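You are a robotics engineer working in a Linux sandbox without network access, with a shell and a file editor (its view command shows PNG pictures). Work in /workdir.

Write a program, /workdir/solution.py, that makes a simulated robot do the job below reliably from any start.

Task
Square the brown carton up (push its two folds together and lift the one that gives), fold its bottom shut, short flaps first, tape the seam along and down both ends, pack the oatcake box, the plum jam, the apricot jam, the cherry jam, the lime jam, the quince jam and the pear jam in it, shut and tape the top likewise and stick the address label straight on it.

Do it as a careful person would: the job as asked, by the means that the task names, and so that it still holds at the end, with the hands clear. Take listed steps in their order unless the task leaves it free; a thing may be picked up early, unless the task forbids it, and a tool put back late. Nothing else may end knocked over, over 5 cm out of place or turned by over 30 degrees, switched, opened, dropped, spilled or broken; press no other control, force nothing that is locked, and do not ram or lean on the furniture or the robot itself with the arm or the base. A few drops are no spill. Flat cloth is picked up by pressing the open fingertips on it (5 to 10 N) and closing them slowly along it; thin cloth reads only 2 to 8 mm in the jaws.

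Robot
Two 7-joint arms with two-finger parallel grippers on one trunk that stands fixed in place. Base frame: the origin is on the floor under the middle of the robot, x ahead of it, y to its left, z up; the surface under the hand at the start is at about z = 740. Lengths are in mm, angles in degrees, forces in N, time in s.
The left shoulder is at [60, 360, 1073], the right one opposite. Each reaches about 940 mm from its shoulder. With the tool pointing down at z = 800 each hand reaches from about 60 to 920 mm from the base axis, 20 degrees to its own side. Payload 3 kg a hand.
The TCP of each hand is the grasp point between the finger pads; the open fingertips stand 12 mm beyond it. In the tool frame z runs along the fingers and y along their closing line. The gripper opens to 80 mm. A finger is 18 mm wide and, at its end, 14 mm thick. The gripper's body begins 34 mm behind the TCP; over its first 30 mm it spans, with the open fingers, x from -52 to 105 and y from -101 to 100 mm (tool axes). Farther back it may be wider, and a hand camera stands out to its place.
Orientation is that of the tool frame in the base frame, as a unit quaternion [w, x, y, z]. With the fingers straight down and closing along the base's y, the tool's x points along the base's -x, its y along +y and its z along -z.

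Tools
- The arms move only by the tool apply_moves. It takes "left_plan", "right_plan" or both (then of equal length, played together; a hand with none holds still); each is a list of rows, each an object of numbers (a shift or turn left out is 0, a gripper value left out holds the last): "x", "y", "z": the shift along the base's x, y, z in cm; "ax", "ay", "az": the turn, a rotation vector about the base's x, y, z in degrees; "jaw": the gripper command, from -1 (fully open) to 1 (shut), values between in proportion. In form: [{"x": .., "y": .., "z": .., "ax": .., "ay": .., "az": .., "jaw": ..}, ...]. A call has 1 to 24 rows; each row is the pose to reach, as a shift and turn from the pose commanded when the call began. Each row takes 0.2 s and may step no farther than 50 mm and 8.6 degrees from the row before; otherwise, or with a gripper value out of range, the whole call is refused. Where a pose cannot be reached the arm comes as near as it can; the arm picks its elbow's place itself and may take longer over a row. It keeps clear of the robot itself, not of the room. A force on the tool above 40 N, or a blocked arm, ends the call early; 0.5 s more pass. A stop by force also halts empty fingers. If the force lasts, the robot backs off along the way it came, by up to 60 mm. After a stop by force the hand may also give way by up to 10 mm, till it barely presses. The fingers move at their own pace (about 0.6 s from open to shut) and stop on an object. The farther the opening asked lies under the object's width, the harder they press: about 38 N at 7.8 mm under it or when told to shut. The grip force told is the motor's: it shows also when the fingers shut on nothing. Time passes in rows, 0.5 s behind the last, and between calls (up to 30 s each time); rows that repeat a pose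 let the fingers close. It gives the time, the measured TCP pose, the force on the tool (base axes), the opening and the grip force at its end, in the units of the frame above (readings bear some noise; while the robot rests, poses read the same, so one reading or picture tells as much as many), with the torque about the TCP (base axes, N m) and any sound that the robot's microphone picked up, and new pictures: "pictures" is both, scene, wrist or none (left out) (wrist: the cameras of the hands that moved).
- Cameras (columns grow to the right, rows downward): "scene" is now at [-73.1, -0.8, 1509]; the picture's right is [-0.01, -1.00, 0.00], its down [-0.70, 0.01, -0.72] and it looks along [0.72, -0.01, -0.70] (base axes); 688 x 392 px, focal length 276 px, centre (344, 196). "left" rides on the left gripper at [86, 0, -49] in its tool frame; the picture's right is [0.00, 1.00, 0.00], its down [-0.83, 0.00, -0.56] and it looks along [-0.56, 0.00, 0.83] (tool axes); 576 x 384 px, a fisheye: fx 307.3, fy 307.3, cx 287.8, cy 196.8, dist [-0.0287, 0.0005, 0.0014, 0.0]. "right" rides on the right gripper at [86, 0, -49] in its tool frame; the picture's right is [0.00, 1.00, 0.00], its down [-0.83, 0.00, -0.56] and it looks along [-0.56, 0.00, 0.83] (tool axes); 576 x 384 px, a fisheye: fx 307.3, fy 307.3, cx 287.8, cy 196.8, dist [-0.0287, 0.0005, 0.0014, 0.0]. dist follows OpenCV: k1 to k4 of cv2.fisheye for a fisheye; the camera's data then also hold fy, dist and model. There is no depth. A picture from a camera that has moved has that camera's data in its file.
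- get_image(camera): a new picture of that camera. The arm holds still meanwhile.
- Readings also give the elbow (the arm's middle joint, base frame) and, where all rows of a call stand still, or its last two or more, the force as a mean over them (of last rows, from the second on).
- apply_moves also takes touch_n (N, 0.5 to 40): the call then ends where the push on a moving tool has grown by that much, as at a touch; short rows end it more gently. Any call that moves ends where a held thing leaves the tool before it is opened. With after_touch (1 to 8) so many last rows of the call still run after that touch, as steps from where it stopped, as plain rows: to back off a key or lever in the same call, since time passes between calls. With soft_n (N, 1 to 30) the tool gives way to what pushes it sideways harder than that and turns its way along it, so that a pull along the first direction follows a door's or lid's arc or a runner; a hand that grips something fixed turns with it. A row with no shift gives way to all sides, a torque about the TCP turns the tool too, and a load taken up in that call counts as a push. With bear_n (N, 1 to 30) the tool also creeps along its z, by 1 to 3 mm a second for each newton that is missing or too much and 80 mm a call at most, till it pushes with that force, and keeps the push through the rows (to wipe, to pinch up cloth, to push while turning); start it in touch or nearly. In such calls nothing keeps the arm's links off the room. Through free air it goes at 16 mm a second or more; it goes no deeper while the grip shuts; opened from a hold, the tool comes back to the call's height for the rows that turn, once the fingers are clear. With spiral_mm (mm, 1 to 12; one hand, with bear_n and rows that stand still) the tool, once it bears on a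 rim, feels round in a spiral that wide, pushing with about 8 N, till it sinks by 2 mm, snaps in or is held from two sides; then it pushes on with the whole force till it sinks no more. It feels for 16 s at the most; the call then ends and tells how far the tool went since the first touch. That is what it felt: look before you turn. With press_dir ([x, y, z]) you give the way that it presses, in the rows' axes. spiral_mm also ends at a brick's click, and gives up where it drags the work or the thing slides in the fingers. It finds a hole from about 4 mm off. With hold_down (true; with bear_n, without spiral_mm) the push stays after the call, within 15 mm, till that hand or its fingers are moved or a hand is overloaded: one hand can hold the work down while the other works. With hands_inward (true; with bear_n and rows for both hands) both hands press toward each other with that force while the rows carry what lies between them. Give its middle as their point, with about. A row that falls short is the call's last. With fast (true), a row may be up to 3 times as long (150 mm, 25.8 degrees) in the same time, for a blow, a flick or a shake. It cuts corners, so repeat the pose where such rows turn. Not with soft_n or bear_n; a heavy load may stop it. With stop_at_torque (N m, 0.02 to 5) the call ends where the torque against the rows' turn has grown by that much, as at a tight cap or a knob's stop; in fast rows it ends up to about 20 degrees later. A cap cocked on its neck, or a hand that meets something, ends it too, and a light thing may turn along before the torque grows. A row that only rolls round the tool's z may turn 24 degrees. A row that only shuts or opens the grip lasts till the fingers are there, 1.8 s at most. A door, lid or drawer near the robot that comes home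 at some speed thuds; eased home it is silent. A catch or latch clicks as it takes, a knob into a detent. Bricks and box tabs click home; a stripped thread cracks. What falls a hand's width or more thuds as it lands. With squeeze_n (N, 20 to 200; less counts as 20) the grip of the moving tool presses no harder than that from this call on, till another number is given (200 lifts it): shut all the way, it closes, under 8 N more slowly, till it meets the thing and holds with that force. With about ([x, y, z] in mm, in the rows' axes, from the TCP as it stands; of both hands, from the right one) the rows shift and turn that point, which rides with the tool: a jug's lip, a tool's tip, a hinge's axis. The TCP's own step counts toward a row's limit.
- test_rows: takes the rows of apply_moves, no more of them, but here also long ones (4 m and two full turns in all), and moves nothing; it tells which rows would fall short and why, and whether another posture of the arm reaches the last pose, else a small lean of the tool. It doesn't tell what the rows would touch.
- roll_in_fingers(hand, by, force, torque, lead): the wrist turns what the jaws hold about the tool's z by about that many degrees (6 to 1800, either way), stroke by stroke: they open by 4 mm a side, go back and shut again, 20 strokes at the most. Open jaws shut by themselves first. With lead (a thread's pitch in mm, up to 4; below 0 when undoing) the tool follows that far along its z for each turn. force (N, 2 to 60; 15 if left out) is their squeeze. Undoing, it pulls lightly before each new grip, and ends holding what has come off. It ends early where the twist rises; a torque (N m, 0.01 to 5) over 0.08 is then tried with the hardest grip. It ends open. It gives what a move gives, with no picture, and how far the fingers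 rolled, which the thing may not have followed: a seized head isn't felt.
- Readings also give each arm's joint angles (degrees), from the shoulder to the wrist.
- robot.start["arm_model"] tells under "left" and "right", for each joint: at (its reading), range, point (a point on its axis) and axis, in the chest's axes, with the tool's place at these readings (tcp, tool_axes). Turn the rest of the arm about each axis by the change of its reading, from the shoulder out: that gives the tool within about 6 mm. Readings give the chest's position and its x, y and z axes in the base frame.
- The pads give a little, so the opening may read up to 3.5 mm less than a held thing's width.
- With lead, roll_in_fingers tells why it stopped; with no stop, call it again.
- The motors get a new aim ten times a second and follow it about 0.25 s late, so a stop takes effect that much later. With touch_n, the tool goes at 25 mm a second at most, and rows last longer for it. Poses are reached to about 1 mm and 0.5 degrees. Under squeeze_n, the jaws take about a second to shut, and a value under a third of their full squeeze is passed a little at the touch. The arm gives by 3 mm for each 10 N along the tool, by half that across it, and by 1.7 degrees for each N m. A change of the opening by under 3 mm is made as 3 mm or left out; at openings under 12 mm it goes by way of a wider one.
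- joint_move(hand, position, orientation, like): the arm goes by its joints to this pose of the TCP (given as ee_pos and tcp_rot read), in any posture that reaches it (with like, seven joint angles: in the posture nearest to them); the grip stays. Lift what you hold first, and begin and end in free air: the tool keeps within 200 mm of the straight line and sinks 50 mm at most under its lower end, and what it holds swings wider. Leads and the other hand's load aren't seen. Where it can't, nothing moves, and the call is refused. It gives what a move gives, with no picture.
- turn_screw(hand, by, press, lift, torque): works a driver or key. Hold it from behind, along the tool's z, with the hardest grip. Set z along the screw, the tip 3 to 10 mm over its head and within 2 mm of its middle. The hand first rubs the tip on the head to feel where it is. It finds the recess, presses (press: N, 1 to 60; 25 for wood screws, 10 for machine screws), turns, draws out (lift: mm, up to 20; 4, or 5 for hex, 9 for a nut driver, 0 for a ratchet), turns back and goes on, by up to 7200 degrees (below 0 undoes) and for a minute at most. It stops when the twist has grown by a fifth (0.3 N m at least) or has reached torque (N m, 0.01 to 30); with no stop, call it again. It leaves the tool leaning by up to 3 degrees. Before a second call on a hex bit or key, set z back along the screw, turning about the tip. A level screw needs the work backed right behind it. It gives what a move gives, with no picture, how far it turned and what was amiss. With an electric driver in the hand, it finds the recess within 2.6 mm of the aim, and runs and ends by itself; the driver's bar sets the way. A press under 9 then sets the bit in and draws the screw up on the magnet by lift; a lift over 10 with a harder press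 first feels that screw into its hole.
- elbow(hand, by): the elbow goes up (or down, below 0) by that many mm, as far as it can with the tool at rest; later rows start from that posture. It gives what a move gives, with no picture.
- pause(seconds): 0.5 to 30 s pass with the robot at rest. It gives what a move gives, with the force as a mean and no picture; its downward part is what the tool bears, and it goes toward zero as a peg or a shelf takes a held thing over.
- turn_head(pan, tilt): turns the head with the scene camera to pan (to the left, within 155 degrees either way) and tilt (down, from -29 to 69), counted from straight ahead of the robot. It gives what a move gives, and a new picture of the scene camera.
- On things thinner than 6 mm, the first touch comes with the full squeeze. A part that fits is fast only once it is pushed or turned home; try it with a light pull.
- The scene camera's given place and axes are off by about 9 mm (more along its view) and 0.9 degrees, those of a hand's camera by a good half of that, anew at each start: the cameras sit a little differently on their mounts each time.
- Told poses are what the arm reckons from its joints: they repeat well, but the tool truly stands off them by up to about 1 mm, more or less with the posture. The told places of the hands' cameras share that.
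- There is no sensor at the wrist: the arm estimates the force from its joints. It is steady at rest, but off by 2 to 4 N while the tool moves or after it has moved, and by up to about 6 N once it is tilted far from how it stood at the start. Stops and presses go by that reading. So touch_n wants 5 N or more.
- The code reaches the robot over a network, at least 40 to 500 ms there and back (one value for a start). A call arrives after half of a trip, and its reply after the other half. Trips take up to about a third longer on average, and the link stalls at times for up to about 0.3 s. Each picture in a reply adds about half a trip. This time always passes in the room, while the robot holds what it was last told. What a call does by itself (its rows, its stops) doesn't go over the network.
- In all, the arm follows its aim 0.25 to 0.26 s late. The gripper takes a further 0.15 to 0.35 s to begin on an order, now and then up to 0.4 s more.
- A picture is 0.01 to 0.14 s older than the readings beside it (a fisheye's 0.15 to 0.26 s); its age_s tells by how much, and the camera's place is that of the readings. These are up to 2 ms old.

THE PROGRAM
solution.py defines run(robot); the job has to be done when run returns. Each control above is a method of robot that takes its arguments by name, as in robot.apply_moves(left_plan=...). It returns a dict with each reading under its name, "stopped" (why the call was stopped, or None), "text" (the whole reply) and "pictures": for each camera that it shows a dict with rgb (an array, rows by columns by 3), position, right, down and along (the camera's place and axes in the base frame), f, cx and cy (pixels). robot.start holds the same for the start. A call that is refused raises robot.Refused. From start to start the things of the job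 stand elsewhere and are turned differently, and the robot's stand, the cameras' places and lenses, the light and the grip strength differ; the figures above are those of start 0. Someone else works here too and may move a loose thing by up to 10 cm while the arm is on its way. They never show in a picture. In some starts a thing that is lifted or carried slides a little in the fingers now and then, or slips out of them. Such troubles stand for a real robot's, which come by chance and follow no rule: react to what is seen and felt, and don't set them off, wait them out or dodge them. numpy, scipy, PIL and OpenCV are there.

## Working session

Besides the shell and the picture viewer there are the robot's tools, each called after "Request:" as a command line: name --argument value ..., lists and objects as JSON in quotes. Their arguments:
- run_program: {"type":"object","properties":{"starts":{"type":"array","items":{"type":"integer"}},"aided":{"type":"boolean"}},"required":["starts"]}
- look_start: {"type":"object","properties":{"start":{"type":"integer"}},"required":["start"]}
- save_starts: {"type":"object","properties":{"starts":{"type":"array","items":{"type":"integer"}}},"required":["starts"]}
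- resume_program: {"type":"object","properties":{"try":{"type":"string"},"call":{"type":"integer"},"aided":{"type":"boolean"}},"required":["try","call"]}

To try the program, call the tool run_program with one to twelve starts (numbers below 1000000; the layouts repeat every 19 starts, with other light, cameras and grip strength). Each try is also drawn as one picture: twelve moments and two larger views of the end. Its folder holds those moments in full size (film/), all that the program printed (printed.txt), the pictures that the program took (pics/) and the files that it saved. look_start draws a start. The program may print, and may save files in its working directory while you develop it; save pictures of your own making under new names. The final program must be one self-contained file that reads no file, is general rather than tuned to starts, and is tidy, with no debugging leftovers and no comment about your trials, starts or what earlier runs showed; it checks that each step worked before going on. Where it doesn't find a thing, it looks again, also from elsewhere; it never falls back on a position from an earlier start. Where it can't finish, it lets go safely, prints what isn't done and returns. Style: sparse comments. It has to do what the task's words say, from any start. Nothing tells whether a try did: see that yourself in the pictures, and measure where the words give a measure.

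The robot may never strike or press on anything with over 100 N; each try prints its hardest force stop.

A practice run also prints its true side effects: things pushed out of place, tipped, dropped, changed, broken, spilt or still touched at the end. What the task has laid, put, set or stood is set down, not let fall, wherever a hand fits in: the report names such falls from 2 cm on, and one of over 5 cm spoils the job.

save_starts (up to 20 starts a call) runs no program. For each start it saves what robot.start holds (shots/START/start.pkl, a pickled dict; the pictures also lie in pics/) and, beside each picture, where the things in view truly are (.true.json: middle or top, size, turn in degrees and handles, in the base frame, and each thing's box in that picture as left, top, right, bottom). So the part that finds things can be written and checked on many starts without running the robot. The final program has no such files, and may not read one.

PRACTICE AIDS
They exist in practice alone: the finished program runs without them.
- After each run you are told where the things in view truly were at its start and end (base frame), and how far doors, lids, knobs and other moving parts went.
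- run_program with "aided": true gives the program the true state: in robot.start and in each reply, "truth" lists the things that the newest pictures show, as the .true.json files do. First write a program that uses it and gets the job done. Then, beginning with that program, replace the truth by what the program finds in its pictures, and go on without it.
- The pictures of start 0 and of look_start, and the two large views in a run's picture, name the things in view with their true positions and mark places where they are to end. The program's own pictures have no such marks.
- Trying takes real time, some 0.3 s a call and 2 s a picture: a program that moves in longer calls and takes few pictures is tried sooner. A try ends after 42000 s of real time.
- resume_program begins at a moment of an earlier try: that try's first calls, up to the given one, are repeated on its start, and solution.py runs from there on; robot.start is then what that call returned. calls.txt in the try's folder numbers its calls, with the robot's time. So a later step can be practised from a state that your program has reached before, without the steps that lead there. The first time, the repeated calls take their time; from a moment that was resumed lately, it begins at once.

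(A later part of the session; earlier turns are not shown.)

```bash
cd /workdir/src; sed -n 420,724p p6_job.py
```

```text
                    spare = Thing(thing.kind, frame).gap(keep_free).min()
                    if spare > 22:
                        room = min(bot.gap(frame.points(foot)).min(), bot.table.local(frame.points(foot))[:, 0].min() + 10)
                        if room > 10:
                            places.append((min(room, 40) + min(spare, 40) / 2 - max(0, reach - 750) / 2
                                           - frame.distance(thing.frame) / 25, frame))
        apart = []
        for _, f in sorted(places, key=lambda place: -place[0]):
            if len(apart) < 9 and all(f.distance(g) > 30 for g in apart):
                apart.append(f)
        return [f.moved(0, 0, yaw) for f in apart for yaw in range(0, 360, 30 if thing.kind is JAR else 180)]

    # ---- the steps

    def begin(self, legs, *args, hands=SIDES, like=None, frame=None):
        """Travels to where a manoeuvre on the carton starts; gives its legs, ready to play."""
        legs = {h: legs(SIDES[h], *args) for h in hands}
        self.bot.travel({h: sum(legs[h], []) for h in hands}, frame or self.carton.frame, like)
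        return [dict(zip(hands, leg)) for leg in zip(*legs.values())]

    def back_out(self):
        for shift in (0, 10, 25), (0, 20, 15), (0, 0, 100):
            with suppress(Stopped):
                self.bot.shift({h: vec(*shift) * (1, side, 1) for h, side in SIDES.items()}, self.carton.frame, step=12)

    def perform(self, legs, *args, steps):
        """Plays a manoeuvre of both hands, and backs out of it if they are stopped."""
        try:
            for leg, step in zip(self.begin(legs, *args), steps):
                with suppress(Slipped):
                    self.bot.play(leg, self.carton.frame, step=step, degrees=8, rest=2)
        except Stopped:
            self.back_out()

    def square(self):
        angle = 0
        for _ in range(4):
            try:
                self.open_out(angle)
            except Stopped:
                self.back_out()
            angle = self.inspect(lying, [85])[0]
            if abs(angle - 90) < 14:
                return
            angle = 0 if angle < 6 else min(angle, 80)
            self.make_room(footprint(self.carton.frame, sum(opening_legs(1, angle, (0, 0, 0)) + opening_legs(-1, angle, (0, 0, 0)), [])))
        raise Trouble('the carton does not stay square')

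    def open_out(self, angle):
        """Opens the carton well past square, since its creases spring back."""
        bot = self.bot
        for last_try in False, False, True:
            frame, slide = self.carton.frame, (0, 0, 0) if angle else self.slide
            down, meet, lift, let_go, *_ = self.begin(opening_legs, angle, slide)
            bot.play(down, frame, step=20)
            if angle or last_try or lies_flat_at(self.look(*SIDES), frame):
                break
            self.inspect(lying, [0])
            self.slide = self.best_slide()
            self.look_over()
            self.make_room(self.squaring_zone())
        bot.play(meet, frame, step=8)
        bot.play(lift, frame, step=5, degrees=4, rest=2)
        self.carton.frame = frame.moved(*slide).moved(0, 25 * (1 - cos(angle)) - 47)
        sunk = bot.press({RIGHT: -UP}, lambda: bot.force(RIGHT)[2], 9, 2, 12)
        over, to_stop, back = ({RIGHT: leg} for leg in opening_legs(-1, angle, slide, sunk)[4:])
        bot.play({LEFT: let_go[LEFT]}, frame, step=25)
        bot.play(over, frame, step=6, rest=1)
        with suppress(Stopped):
            bot.play(to_stop, frame, step=5, touch_n=10)
        bot.play(back, frame, step=10)

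    def tumble(self, how, shape, angles):
        """Takes the carton between both hands, turns it and sets it down at the work place."""
        bot = self.bot
        for _ in range(3):
            frame = self.carton.frame
            self.make_room(self.tumbling_zone(frame, how))
            with suppress(Stopped):
                over, near, meet, carry, release, away = self.begin(
                    lambda side: tumbling_legs(side, frame, self.work, **how), frame=BASE)
                bot.play(over, step=30)
                bot.play(near, step=10)
                bot.play(meet, step=4)
                bot.play({h: [clasp(side, frame, how['low'], how['rolls'][0], how['dips'][0])] for h, side in SIDES.items()},
                         step=3, rest=2)
                if (bot.force(LEFT) - bot.force(RIGHT)) @ frame.R[:, 1] / 2 > 9:
                    break
            self.back_out()
            self.inspect(shape, angles)
        else:
            raise Trouble('the hands get no hold on the carton')
        bot.play(carry, step=14, degrees=6)
        self.carton.frame = self.work
        try:
            bot.play(release, step=3)
            bot.play(away)
        except Stopped:
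            self.back_out()

    def shut(self, shape, rim, angles):
        """Folds the short flaps in, then the long ones over them, creasing each so that it stays."""
        creased = False
        for _ in range(9):
            angles = self.inspect(shape, angles)
            short, long = min(angles[:2]), min(angles[2:])
            if creased and short > 70 and long > 35:
                return
            creased = short > 70 and long > 23
            if creased:
                self.perform(crease_long_legs, rim, steps=(40, 8, 10, 30))
                angles = HALF_SHUT
            elif short > 35:
                self.perform(tuck_legs, rim, steps=(40, 8, 40, 40, 8, 20))
                angles = [85, 85, 33, 33]
            else:
                self.perform(crease_short_legs, rim, short - 2, steps=(40, 12, 25))
                angles = [50, 50, *angles[2:]]
        raise Trouble('the flaps do not stay folded')

    def tape(self, shape, rim):
        angles = HALF_SHUT
        for _ in range(2):
            if self.carton.frame.distance(self.work) > 10 or abs(self.carton.frame.yaw - self.work.yaw) > 2.5:
                self.tumble(dict(low=rim - 20, high=rim - 20, rolls=(0, 0), dips=(12, 12), carry=rim - 20), shape, angles)
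                self.inspect(shape, angles)
            self.run_tape(shape, rim)
            angles = self.inspect(shape, SHUT)
            if min(angles[2:]) > 78 and tape_gaps(self.views, self.carton.frame, rim + LID) == 0:
                return
        raise Trouble('the tape does not hold the seam')

    def run_tape(self, shape, rim):
        bot, frame = self.bot, self.carton.frame

        def path(lean):
            return [GUN_HANGS] + [frame.pose(*w) for w in sum(taping_legs(-1, rim + LID, lean), [])]

        def get_ready():
            self.take_gun()
            behind, push, off = self.begin(trimming_legs, hands=[LEFT], frame=BASE)
            lean = next((lean for lean in (36, 30, 24) if bot.plan(RIGHT, path(lean), TAPING_POSTURE).margin > 10), 18)
            bot.travel({RIGHT: path(lean)}, like=TAPING_POSTURE)
            bot.play(behind, step=25)
            bot.play(push, step=8, rest=2)
            bot.play(off, step=25)
            bot.load[RIGHT] = (self.gun.corners() - self.held[RIGHT][1][0]) @ GUN_HOLD
            legs = [{RIGHT: leg} for leg in taping_legs(-1, rim + LID, lean)]
            bot.play(legs[0], frame, step=25)
            return legs[1:4]

        down, meet, up = self.handle(RIGHT, get_ready)
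        near, shut, ease, aside, back, lower, stay, rise, leave = self.begin(hold_legs, rim, hands=[LEFT])
        bot.play(near, frame)
        bot.play(shut, frame, rest=2)
        self.carton.blocks = bounds(shape(SHUT))
        bot.play(down, frame, step=25, rest=2)
        tare = bot.force(RIGHT)[2]
        bot.play(meet, frame, step=4, rest=2)
        bot.play(up, frame, step=5, degrees=3, rest=2)
        sink = bot.press({RIGHT: -UP}, lambda: bot.force(RIGHT)[2] - tare, 9, 5.6, 10)
        first, second, corner, end, cut, away = ({RIGHT: leg} for leg in taping_legs(-1, rim + LID, short=sink)[4:])
        bot.play(first, frame, step=8, rest=2)
        bot.play(ease, frame, step=4)
        bot.play(aside, frame)
        bot.play(second, frame, step=8, degrees=4, rest=2)
        bot.play(back, frame)
        bot.play(lower, frame)
        bot.play(stay, frame, step=5, rest=2)
        bot.play(corner, frame, step=5, rest=2)
        bot.play(end, frame, step=5, rest=2)
        bot.play(cut, frame, step=8, degrees=3)
        bot.play(rise, frame)
        bot.mind_elbow(LEFT, leave[LEFT], frame)
        bot.play(leave, frame)
        self.handle(RIGHT, lambda: RIGHT in self.held and bot.play(away, frame))
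        self.return_gun()

    def spread(self):
        """Bends the top flaps outward, so that the hands fit in."""
        angles = [0] * 4
        for _ in range(6):
            angles = self.inspect(TOP_UP, angles)
            if max(angles[:2]) > -42:
                self.perform(spread_short_legs, steps=(25, 10, 25))
                angles = [*SPREAD[:2], *angles[2:]]
            elif max(angles[2:]) > -11:
                self.perform(spread_long_legs, steps=(25, 10, 25))
                angles = SPREAD
            else:
                return
        raise Trouble('the top flaps do not stay open')

    def pack(self):
        """The box goes in the middle, and three jars at each end."""
        slots = {side: list(SLOTS) for side in SIDES.values()}
        for thing in self.goods:
            hand = self.hand_for(thing)
            side = SIDES[hand] if slots[SIDES[hand]] else -SIDES[hand]
            x, *slot = (28, 0, 0, 0, 0) if thing is self.box else slots[side].pop(0)
            require(any(self.handle(hand, lambda: self.stow(hand, thing, side, x + dx, *slot)) for dx in (0, -4, 4)),
                    f'the {thing.name} does not go in')

    def stow(self, hand, thing, side, x, y, yaw, pitch, tilt):
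        bot, frame = self.bot, self.carton.frame
        self.fetch(hand, thing, pitch)
        if thing is self.box:
            pose, way = (vec(x, y, BOX_TOP + 1), DOWN), [-3 * UP]
        else:
            lean = Rx(side * 10) @ Rz(yaw) @ Ry(-tilt)
            foot = vec(x, side * y, TABLE + 8 + 25 * norm(lean[2, :2]))
            pose = foot + lean @ UP * (self.held[hand][1][0][2] - TABLE), lean @ Ry(-pitch) @ DOWN
            # A tilted jar is not pressed down, or its foot slides. The middle one goes in where there is most room.
            way = [UP] if tilt else [(0, -18 * side, 14), (0, 0, 14), -3 * UP]
        stowed = self.put(hand, frame, pose, way, 7, 190, 120)
        if stowed:
            bot.travel({hand: [(vec(0, SIDES[hand] * 250, TABLE + 290), DOWN, 80)]}, frame)
        else:
            self.put_on_table(hand, floor(frame, 110, 200))
            self.inspect(TOP_UP, SPREAD)
        return stowed

    def peel_label(self):
        bot = self.bot
        near, scoop, peel, lift = peeling_legs()
        for _ in range(4):
            planned = self.label.frame = Frame(self.label.frame.x, self.label.frame.y, wrap(self.label.frame.yaw, 180, bot.table.yaw))
            bot.travel({LEFT: [(*w, 26) for w in near + scoop + lift]}, planned)
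            bot.play({LEFT: near}, planned)
            if not self.refind(self.label, self.look(LEFT)):
                self.look_for(LEFT, self.label)
            elif self.label.frame.distance(planned) < 10:
                frame = self.label.frame.moved(0, 0, 180 * round((planned.yaw - self.label.frame.yaw) / 180))
                bot.play({LEFT: scoop}, frame, step=5, rest=1)
                bot.grip(LEFT, 0, squeeze_n=20)
                with suppress(Slipped):
                    bot.play({LEFT: peel}, frame, step=4)
                bot.play({LEFT: lift}, frame, step=15)
                if not LABEL.fit(self.look(LEFT), frame):
                    return
        raise Trouble('the label does not come off its stand')

    def stick_label(self):
        bot, frame = self.bot, self.carton.frame
        self.peel_label()
        bot.load[LEFT] = np.array([(0, 0, 110)])
        near, lay, off, away = self.begin(labelling_legs, hands=[LEFT])
        bot.play(near, frame, step=15, rest=3)
        with suppress(Slipped):
            bot.play(lay, frame, step=6, rest=1)
        bot.load[LEFT] = np.zeros((0, 3))
        bot.grip(LEFT, 12)
        bot.play(off, frame, step=5)
        bot.play(away, frame, step=15)
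        place = self.find_stuck_label()
        spots = [(vec(x, 0, RIM + LID + 12), Rz(90 * np.sign(place.yaw)).T @ crosswise(1, 0), 30) for x in (-38, 0, 38)]
        bot.travel({LEFT: [offset(w, 0, 0, z) for w in spots for z in (30, 0)]}, place)
        for spot in spots:
            bot.play({LEFT: [offset(spot, 0, 0, 12)]}, place)
            require(bot.feel(LEFT, place.at(*spot[0]) - 6 * UP, 7), 'the label is not pressed on')
            bot.shift({LEFT: 14 * UP}, step=10)
        require(abs(wrap(self.find_stuck_label().yaw - self.carton.frame.yaw, 90)) < 8, 'the label is not straight')

    def find_stuck_label(self):
        self.inspect(TOP_UP, SHUT)
        place = STUCK_LABEL.fit(self.views, STUCK_LABEL.search(self.views, self.carton.frame, 260, 320)[0][1])
        require(place, 'the label is not on the carton')
        return place

    def steps(self):
        return (('looking round', self.survey),
                ('making room', lambda: self.make_room(self.squaring_zone())),
                ('squaring the carton', self.square),
                ('standing it bottom up', lambda: self.tumble(TURN_UP, lying, [85])),
                ('shutting the bottom', lambda: self.shut(BOTTOM_UP, HIGH_RIM, [0] * 4)),
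                ('taping the bottom', lambda: self.tape(BOTTOM_UP, HIGH_RIM)),
                ('turning it over', lambda: self.tumble(TURN_OVER, BOTTOM_UP, SHUT)),
                ('spreading the top flaps', self.spread),
                ('packing', self.pack),
                ('shutting the top', lambda: self.shut(TOP_UP, RIM, SPREAD)),
                ('taping the top', lambda: self.tape(TOP_UP, RIM)),
                ('sticking the label on', self.stick_label),
                ('drawing the hands back', self.look_over))

    def give_up(self):
        """Sets down what the hands hold and draws them back."""
        def set_down(hand):
            self.put_on_table(hand, *[floor(self.work, 110, 200)] * (self.held[hand][0] is not self.gun))

        for hand, act in [*product(self.held, [set_down]), *product(SIDES, [self.bot.draw_back])]:
            with suppress(Trouble, self.robot.Refused):
                act(hand)


def run(robot):
    job = Job(robot)
    names, steps = zip(*job.steps())
    for i, step in enumerate(steps):
        try:
            step()
        except (Trouble, robot.Refused) as trouble:
            print(f'Stopped: {trouble}. Not done:', ', '.join(names[i:]))
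            job.give_up()
            return
    print('The carton is packed, taped and labelled.')
```

```bash
cd /workdir/src; cat p1_core.py p3_pilot.py
```

```text
"""Squares a flat carton, shuts and tapes its bottom, packs it, shuts and tapes its top, labels it."""
from collections import namedtuple
from contextlib import suppress
from itertools import product

import cv2
import numpy as np
from scipy.optimize import least_squares, linear_sum_assignment
from scipy.spatial.transform import Rotation

LEFT, RIGHT = 'left', 'right'
SIDES = {LEFT: 1, RIGHT: -1}
TABLE = 740.0


class Trouble(Exception):
    """A step did not work."""


class Stopped(Trouble):
    """A move ended early."""


class Slipped(Trouble):
    """What a hand held has left it."""


def require(condition, complaint):
    if not condition:
        raise Trouble(complaint)


# ---------------------------------------------------------------- geometry

def vec(*values):
    return np.array(values, float)


def norm(v):
    return float(np.linalg.norm(v))


def unit(v):
    return np.asarray(v, float) / norm(v)


def cos(degrees):
    return np.cos(np.radians(degrees))


def sin(degrees):
    return np.sin(np.radians(degrees))


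def bearing(v):
    return float(np.degrees(np.arctan2(v[1], v[0])))


def wrap(angle, period=360, about=0):
    return (angle - about + period / 2) % period - period / 2 + about


def turn(rotvec):
    return Rotation.from_rotvec(np.radians(rotvec)).as_matrix()


def rotvec(R):
    return np.degrees(Rotation.from_matrix(R).as_rotvec())


def Rx(angle):
    return turn(vec(angle, 0, 0))


def Ry(angle):
    return turn(vec(0, angle, 0))


def Rz(angle):
    return turn(vec(0, 0, angle))


def tool(z, x):
    """The orientation with the fingers along z and the hand's camera on the side of x."""
    z = unit(z)
    x = unit(vec(*x) - z * (z @ x))
    return np.c_[x, np.cross(z, x), z]


DOWN = tool((0, 0, -1), (-1, 0, 0))
UP = vec(0, 0, 1)


class Frame:
    """A place and a turn on the table; heights stay those of the base frame."""

    def __init__(self, x, y, yaw):
        self.x, self.y, self.yaw = float(x), float(y), float(yaw)
        self.origin, self.R = vec(x, y, 0), Rz(yaw)

    def at(self, *p):
        return self.origin + self.R @ vec(*p)

    def points(self, P):
        return self.origin + P @ self.R.T

    def local(self, P):
        return (P - self.origin) @ self.R

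    def pose(self, p, R, *more):
        return (self.at(*p), self.R @ R, *more)

    def moved(self, x, y, yaw=0):
        return Frame(*self.at(x, y, 0)[:2], self.yaw + yaw)

    def distance(self, other):
        return norm(self.origin - other.origin)


BASE = Frame(0, 0, 0)


# ---------------------------------------------------------------- arms

class Arm:
    """Kinematics of one arm, for many postures at once."""

    def __init__(self, model, chest):
        self.zero = vec(*model['at'])
        self.low, self.high = np.array(model['range']).T
        self.points = np.array(model['point']) + chest
        self.axes = np.array([unit(a) for a in model['axis']])
        self.tcp = vec(*model['tcp']) + chest
        self.R = Rotation.from_matrix(np.array(model['tool_axes']).T).as_matrix()

    def forward(self, q):
        R, t = np.tile(np.eye(3), (len(q), 1, 1)), np.zeros((len(q), 3))
        points, axes = [], []
        for point, axis, angle in zip(self.points, self.axes, (q - self.zero).T):
            points.append(R @ point + t)
            axes.append(R @ axis)
            R = R @ turn(angle[:, None] * axis)
            t = points[-1] - R @ point
        return R @ self.tcp + t, R @ self.R, np.stack(points, 1), np.stack(axes, 1)

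    def follow(self, q, p, R, rounds=3):
        """Goes to the poses by the least joint motion, as the robot does. Gives joints and miss."""
        for i in range(rounds + 1):
            tcp, now, points, axes = self.forward(q)
            error = np.c_[p - tcp, np.radians(rotvec(R @ now.transpose(0, 2, 1))) * 300]
            if i == rounds:
                return q, np.linalg.norm(error, axis=1)
            Jt = np.radians(np.concatenate([np.cross(axes, tcp[:, None] - points), axes * 300], 2))
            for _ in range(2):
                step = (Jt @ np.linalg.solve(Jt.transpose(0, 2, 1) @ Jt + .05 * np.eye(6), error[..., None]))[..., 0]
                Jt = Jt * ~((q <= self.low) & (step < 0) | (q >= self.high) & (step > 0))[..., None]
            step *= np.minimum(1, 15 / (abs(step).max(1, keepdims=True) + 1e-9))
            q = np.clip(q + step, self.low, self.high)

    def slack(self, q):
        """Degrees to the nearest joint limit; a stretched elbow counts as one."""
        return np.minimum(np.minimum(q - self.low, self.high - q).min(1), q[:, 3] - 32)

    def links(self, q):
        """Balls round elbow and wrist: their middles and radii."""
        tcp, R, P, X = self.forward(q)
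        bend = P[:, 4] + 384 * X[:, 4] * np.sign(((P[:, 3] - P[:, 4]) * X[:, 4]).sum(1))[:, None]
        return (np.stack([P[:, 2], bend, P[:, 3] + 60 * X[:, 3], P[:, 3] - 60 * X[:, 3],
                          P[:, 4] + 65 * X[:, 5], P[:, 4] - 65 * X[:, 5], tcp - 240 * R[..., 2]], 1),
                vec(75, 75, 72, 72, 60, 60, 58))


YAW_MIDDLE = {LEFT: -53, RIGHT: 57}


def lean_and_yaw(hand, R):
    axis = np.cross(-UP, R[:, 2])
    lean = axis / max(norm(axis), 1e-9) * np.degrees(np.arctan2(norm(axis), -R[2, 2]))
    return vec(*lean[:2], wrap(bearing(-(turn(-lean) @ R)[:, 0]), about=YAW_MIDDLE[hand]))


def swing(hand, start, end):
    """Poses from start to end that turn the wrist the way its last joint can go."""
    a, b = lean_and_yaw(hand, start[1]), lean_and_yaw(hand, end[1])
    count = int(max(norm(end[0] - start[0]) / 44, norm(b - a) / 7)) + 1
    share = np.arange(1, count + 1)[:, None] / count
    v = a + (b - a) * share
    return list(zip(start[0] + (end[0] - start[0]) * share, turn(v * (1, 1, 0)) @ turn(v * UP) @ DOWN))


def subdivide(paths, step, degrees):
    """Cuts paths of waypoints (position, orientation[, opening]) into short rows that run together."""
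    rows, last = [], [path[0] for path in paths]
    for stops in list(zip(*paths))[1:]:
        goals = [(*w, *old[len(w):]) for w, old in zip(stops, last)]
        moves = [(w[0] - old[0], rotvec(w[1] @ old[1].T)) for w, old in zip(goals, last)]
        count = int(max(max(norm(d) / step, norm(r) / degrees) for d, r in moves)) + 1
        for share in np.arange(1, count + 1) / count:
            rows.append([(old[0] + d * share, turn(r * share) @ old[1], *w[2:])
                         for old, (d, r), w in zip(last, moves, goals)])
        last = goals
    return rows


class Bot:
    """Moves the hands through waypoints."""

    def __init__(self, robot):
        self.robot, self.state = robot, robot.start
        self.aim = {h: self.pose(h) for h in SIDES}
        self.opening = {h: self.width(h) for h in SIDES}
        self.heard = ''

    def pose(self, hand):
        w, x, y, z = self.state[hand + '_tcp_rot']
        return vec(*self.state[hand + '_ee_pos']), Rotation.from_quat([x, y, z, w]).as_matrix()

    def joints(self, hand):
        return vec(*self.state[hand + '_joint angles'])

    def force(self, hand):
        return vec(*self.state[hand + '_contact_force'])

    def torque(self, hand):
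        return vec(*self.state[hand + '_wrist_torque'])

    def width(self, hand):
        return self.state[hand + '_gripper_width']

    def play(self, paths, frame=BASE, step=40, degrees=7, rest=0, **options):
        """Plays a path for each hand, together, and rests some rows at the end."""
        count = max(map(len, paths.values()))
        rows = subdivide([[(*self.aim[h], self.opening[h])] + [frame.pose(*w) for w in (path + path[-1:] * count)[:count]]
                          for h, path in paths.items()], step, degrees)
        rows += rows[-1:] * rest
        for part in np.array_split(np.arange(len(rows)), -(-len(rows) // 24)):
            self.send(dict(zip(paths, zip(*(rows[i] for i in part)))), options)

    def send(self, rows, options):
        for h in rows:
            p0, R0 = self.aim[h]
            options = {**options, h + '_plan': [
                dict(zip(('x', 'y', 'z', 'ax', 'ay', 'az', 'jaw'),
                         map(float, (*(p - p0) / 10, *rotvec(R @ R0.T), np.clip(1 - w / 40, -1, 1)))))
                for p, R, w in rows[h]]}
        self.state = self.robot.apply_moves(**options)
        self.heard += ' '.join(line for line in self.state['text'].split('\n') if line.startswith('heard'))
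        short = 'out of reach' in self.state['text']
        for h in rows:
            self.aim[h] = self.pose(h) if self.state['stopped'] or short else rows[h][-1][:2]
            self.opening[h] = rows[h][-1][2]
        self.check_stop()
        if short and max(norm(self.pose(h)[0] - rows[h][-1][0]) for h in rows) > 8:
            raise Trouble('a pose is out of reach')

    def check_stop(self):
        why = self.state['stopped']
        if why:
            raise Slipped('a thing slipped out of the fingers') if 'left the tool' in why else Stopped(why.split(';')[0])

    def shift(self, shifts, frame=BASE, **options):
        """Moves hands by one or more offsets from where they are aimed."""
        self.play({h: [(self.aim[h][0] + frame.R @ d, self.aim[h][1]) for d in np.atleast_2d(ds)]
                   for h, ds in shifts.items()}, **options)

    def grip(self, hand, opening, **options):
        self.play({hand: [(*self.aim[hand], opening)]}, rest=1, **options)
        return self.width(hand)

    def feel(self, hand, places, newtons=7):
        """Goes slowly to one or more places, and tells whether a touch ended the move."""
        try:
            self.play({hand: [(p, self.aim[hand][1]) for p in np.atleast_2d(places)]}, step=5, touch_n=newtons)
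        except Stopped:
            return True
        return False

    def press(self, hands, push, newtons, stiffness, reach):
        """Creeps along each hand's way till push() reads this force. Gives the distance gone."""
        gone = 0
        for _ in range(6):
            step = np.clip((newtons - push()) / stiffness, max(-4, -reach - gone), min(4, reach - gone))
            if abs(newtons - push()) < max(2, newtons / 7) or abs(step) < .2:
                break
            self.shift({h: way * step for h, way in hands.items()}, step=3, rest=2)
            gone += step
        return gone

    def reposture(self, hand, p, R, like):
        x, y, z, w = Rotation.from_matrix(R).as_quat()
        self.state = self.robot.joint_move(hand=hand, position=[float(v) for v in p], like=[float(v) for v in like],
                                           orientation=[float(v) for v in (w, x, y, z)])
        self.aim[hand] = self.pose(hand)
        self.check_stop()


# ---------------------------------------------------------------- routes

BODY = np.array([(i * x, y, z) for x, half, z in ((20, 103, -35), (30, 96, -78), (24, 103, -112))
                 for i in (-1, 1) for y in np.linspace(-half, half, 7)]
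                + [(x, y, z) for x, z in ((-52, -40), (45, -55), (73, -51), (101, -56), (108, -85), (-45, -160), (45, -160))
                   for y in (-24, 0, 24)] + [(-35, -72, -128), (-72, -35, -128), (-52, -52, -150)])
AMPLE = 20
Way = namedtuple('Way', 'margin plain top entry arc postures')


def hand_points(opening):
    fingers = [(x, side * (opening / 2 + t), z) for side in (-1, 1) for x in (-9, 9)
               for t, z in ((0, 12), (14, 12), (0, -12), (20, -12), (26, -30))]
    return np.r_[BODY, fingers]


def raised(waypoint, z):
    return (vec(*waypoint[0][:2], max(z, waypoint[0][2])), *waypoint[1:])


def densify(path):
    return [path[0]] + [row[0] for row in subdivide([path], 50, 10)]


class Pilot(Bot):
    """Finds ways through free air, and postures that keep the arms off the room."""

    def __init__(self, robot):
        super().__init__(robot)
        chest = vec(*robot.start['chest position'])
        self.arms = {h: Arm(robot.start['arm_model'][h], chest) for h in SIDES}
        self.table, self.half_width = BASE, 600
        self.things = []
        self.load = {h: np.zeros((0, 3)) for h in SIDES}

    def gap(self, P, skip=None):
        """How far points are from the side walls and from all things but one."""
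        return np.min([self.half_width + 15 - abs(self.table.local(P)[..., 1])]
                      + [thing.gap(P) for thing in self.things if thing is not skip], 0)

    def room(self, hand, p, R, opening=80, skip=None):
        """How far a hand and its load stay from walls and things at these poses."""
        P = p[..., None, :] + np.r_[hand_points(opening), self.load[hand]] @ R.swapaxes(-1, -2)
        return self.gap(P, skip).min(-1)

    def room_along(self, hand, path, **options):
        return self.room(hand, np.array([w[0] for w in path]), np.array([w[1] for w in path]), **options).min()

    def margin(self, hand, q):
        P, radii = self.arms[hand].links(q)
        gap = np.minimum(self.gap(P), P[..., 2] - TABLE) - radii
        trunk = np.hypot(P[..., 0], P[..., 1]).min(1) - 190
        return np.minimum(np.minimum(gap.min(1), trunk), 3 * self.arms[hand].slack(q))

    def trace(self, hand, q, path):
        """Follows a path from many postures at once. Gives the last postures and the least margins."""
        least = np.inf
        for w in path:
            q, miss = self.arms[hand].follow(q, *w[:2])
            least = np.minimum(least, self.margin(hand, q) - 20 * np.maximum(miss - 1, 0))
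        return q, least

    def postures(self, hand, p, R):
        arm = self.arms[hand]
        share = np.random.default_rng(0).uniform(.15, .85, (160, 7))
        q, miss = arm.follow(arm.low + (arm.high - arm.low) * share, p, R, rounds=25)
        return q[(miss < .5) & (self.margin(hand, q) > 0)]

    def apart(self, hand, p, R):
        """How far a hand and its load stay from the other arm at these poses."""
        other = LEFT if hand == RIGHT else RIGHT
        balls, radii = self.arms[other].links(self.joints(other)[None])
        tcp, axes = self.pose(other)
        balls, radii = np.r_[balls[0], tcp + BODY[::3] @ axes.T], np.r_[radii, [25] * len(BODY[::3])]
        P = p[..., None, :] + np.r_[BODY[::2], self.load[hand]] @ R.swapaxes(-1, -2)
        return (np.linalg.norm(P[..., None, :] - balls, axis=-1) - radii).min((-1, -2))

    def flight(self, hand, start, goal, spare):
        """Poses from over start to over goal, as low as they pass all things with room to spare."""
        def lowest(start, goal):
            for z in min(start[0][2], goal[0][2]) + np.arange(0, 500, 20):
                poses = [raised(start, z)] + swing(hand, raised(start, z), raised(goal, z))
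                P = np.array([p + np.r_[hand_points(80), self.load[hand]] @ R.T for p, R, *_ in poses])
                if min([P[..., 2].min() - JAR_TOP] + [thing.gap(P).min() for thing in self.things]) > spare:
                    break
            return poses[:-1] + [raised(goal, z)]

        return lowest(lowest(start, start)[0], lowest(goal, goal)[0])

    def plan(self, hand, path, like=None):
        """A way to a path's start, at some height over things."""
        ways = []
        for spare in 18, 70:
            ways.append(self.way_along(hand, self.flight(hand, self.aim[hand], path[0], spare), path, like))
            if ways[-1].margin > 12:
                break
        return max(ways, key=lambda way: way.margin)

    def way_along(self, hand, flight, path, like):
        """Goes straight if the arm can do the whole path after that,
        else along an arc or by the joints into a better posture. Plain is the margin without the joints' move."""
        top, entry = flight[0], flight[-1]
        onward = densify([entry] + path)
        q, _ = self.trace(hand, self.joints(hand)[None], densify([self.aim[hand], top]))

        def judge(flight):
            there, margin = self.trace(hand, q, flight)
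            after = self.trace(hand, there, onward)[1][0]
            return (min(margin[0], self.room_along(hand, flight) + 2), there,
                    after if like is None or norm(there - like) < 120 else min(after, 0))

        during, _, after = judge(flight)
        straight = Way(min(during, after), min(during, after), top, entry, [], [])
        Q = self.postures(hand, *entry[:2]) if straight.margin < AMPLE else []
        if not len(Q):
            return straight
        between = q + (Q - q) * np.linspace(0, 1, 15)[1:, None, None]
        margins = self.trace(hand, Q, onward)[1]
        for joints, middle in zip(between[:-1], sin(np.linspace(0, 180, 15)[1:])):
            p, R, _, _ = self.arms[hand].forward(joints)
            stray = middle * abs(Q - q)[:, :3].max(1) / 4
            margins = np.min([margins, self.margin(hand, joints) - stray, self.room(hand, p, R) - 5,
                              self.apart(hand, p, R), p[:, 2] - min(top[0][2], entry[0][2]) + 75], 0)
        merit = (np.minimum(margins, 2 * AMPLE) - .25 * np.maximum(abs(Q[:, [0, 2]]) - 70, 0).sum(1)
                 - .08 * np.linalg.norm(Q - (q if like is None else like), axis=1))
        if like is not None:
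            merit[np.linalg.norm(Q - like, axis=1) > 120] -= 100
        best = np.argsort(-merit)[:5]
        if margins[best[0]] < straight.margin + 3:
            return straight
        arc = densify([top] + list(zip(*self.arms[hand].forward(between[:, best[0]])[:2])))
        during, there, after = judge(arc)
        if during < 5 or norm(there - Q[best[0]]) > 120:
            return straight._replace(margin=margins[best[0]], postures=Q[best])
        return Way(margins[best[0]], after, top, entry, arc, Q[best] if after < min(AMPLE, margins[best[0]] - 5) else [])

    def travel(self, paths, frame=BASE, like=None, detour=False):
        """Brings each hand to the start of its path, in a posture that can do the rest."""
        paths = {h: [frame.pose(*w) for w in path] for h, path in paths.items()}
        ways = {}
        for h, path in paths.items():
            way = self.plan(h, path, like)
            if way.margin < 0 or not self.change_posture(h, way):
                if not detour:
                    self.draw_back(h)
                    way = self.plan(h, path, like)
                require(way.margin > min(0, self.margin(h, self.joints(h)[None])[0]) - 5 and self.change_posture(h, way),
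                        'no safe way for the arm')
            ways[h] = way
        self.glide({h: way.top for h, way in ways.items() if not way.arc and not len(way.postures)})
        flights = {h: [(*w, *way.entry[2:]) for w in swing(h, self.aim[h], way.entry)] + paths[h][:1] for h, way in ways.items()}
        self.play(flights, step=47, degrees=8)

    def draw_back(self, hand):
        self.travel({hand: [(vec(520, SIDES[hand] * 290, 1060), DOWN)]}, detour=True)

    def glide(self, goals):
        if any(norm(w[0] - self.aim[h][0]) > 3 for h, w in goals.items()):
            self.play({h: [w] for h, w in goals.items()})

    def change_posture(self, hand, way):
        if way.arc or len(way.postures):
            self.play({hand: way.arc or [way.top]})
        for like in way.postures:
            with suppress(self.robot.Refused):
                self.reposture(hand, *way.entry[:2], like)
                return True
        return not len(way.postures) or way.plain > 3

    def mind_elbow(self, hand, path, frame):
        """Raises the elbow if it would swing into the room along a path."""
        if self.trace(hand, self.joints(hand)[None], densify([self.aim[hand]] + [frame.pose(*w) for w in path]))[1][0] < AMPLE:
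            self.state = self.robot.elbow(hand=hand, by=80)
```

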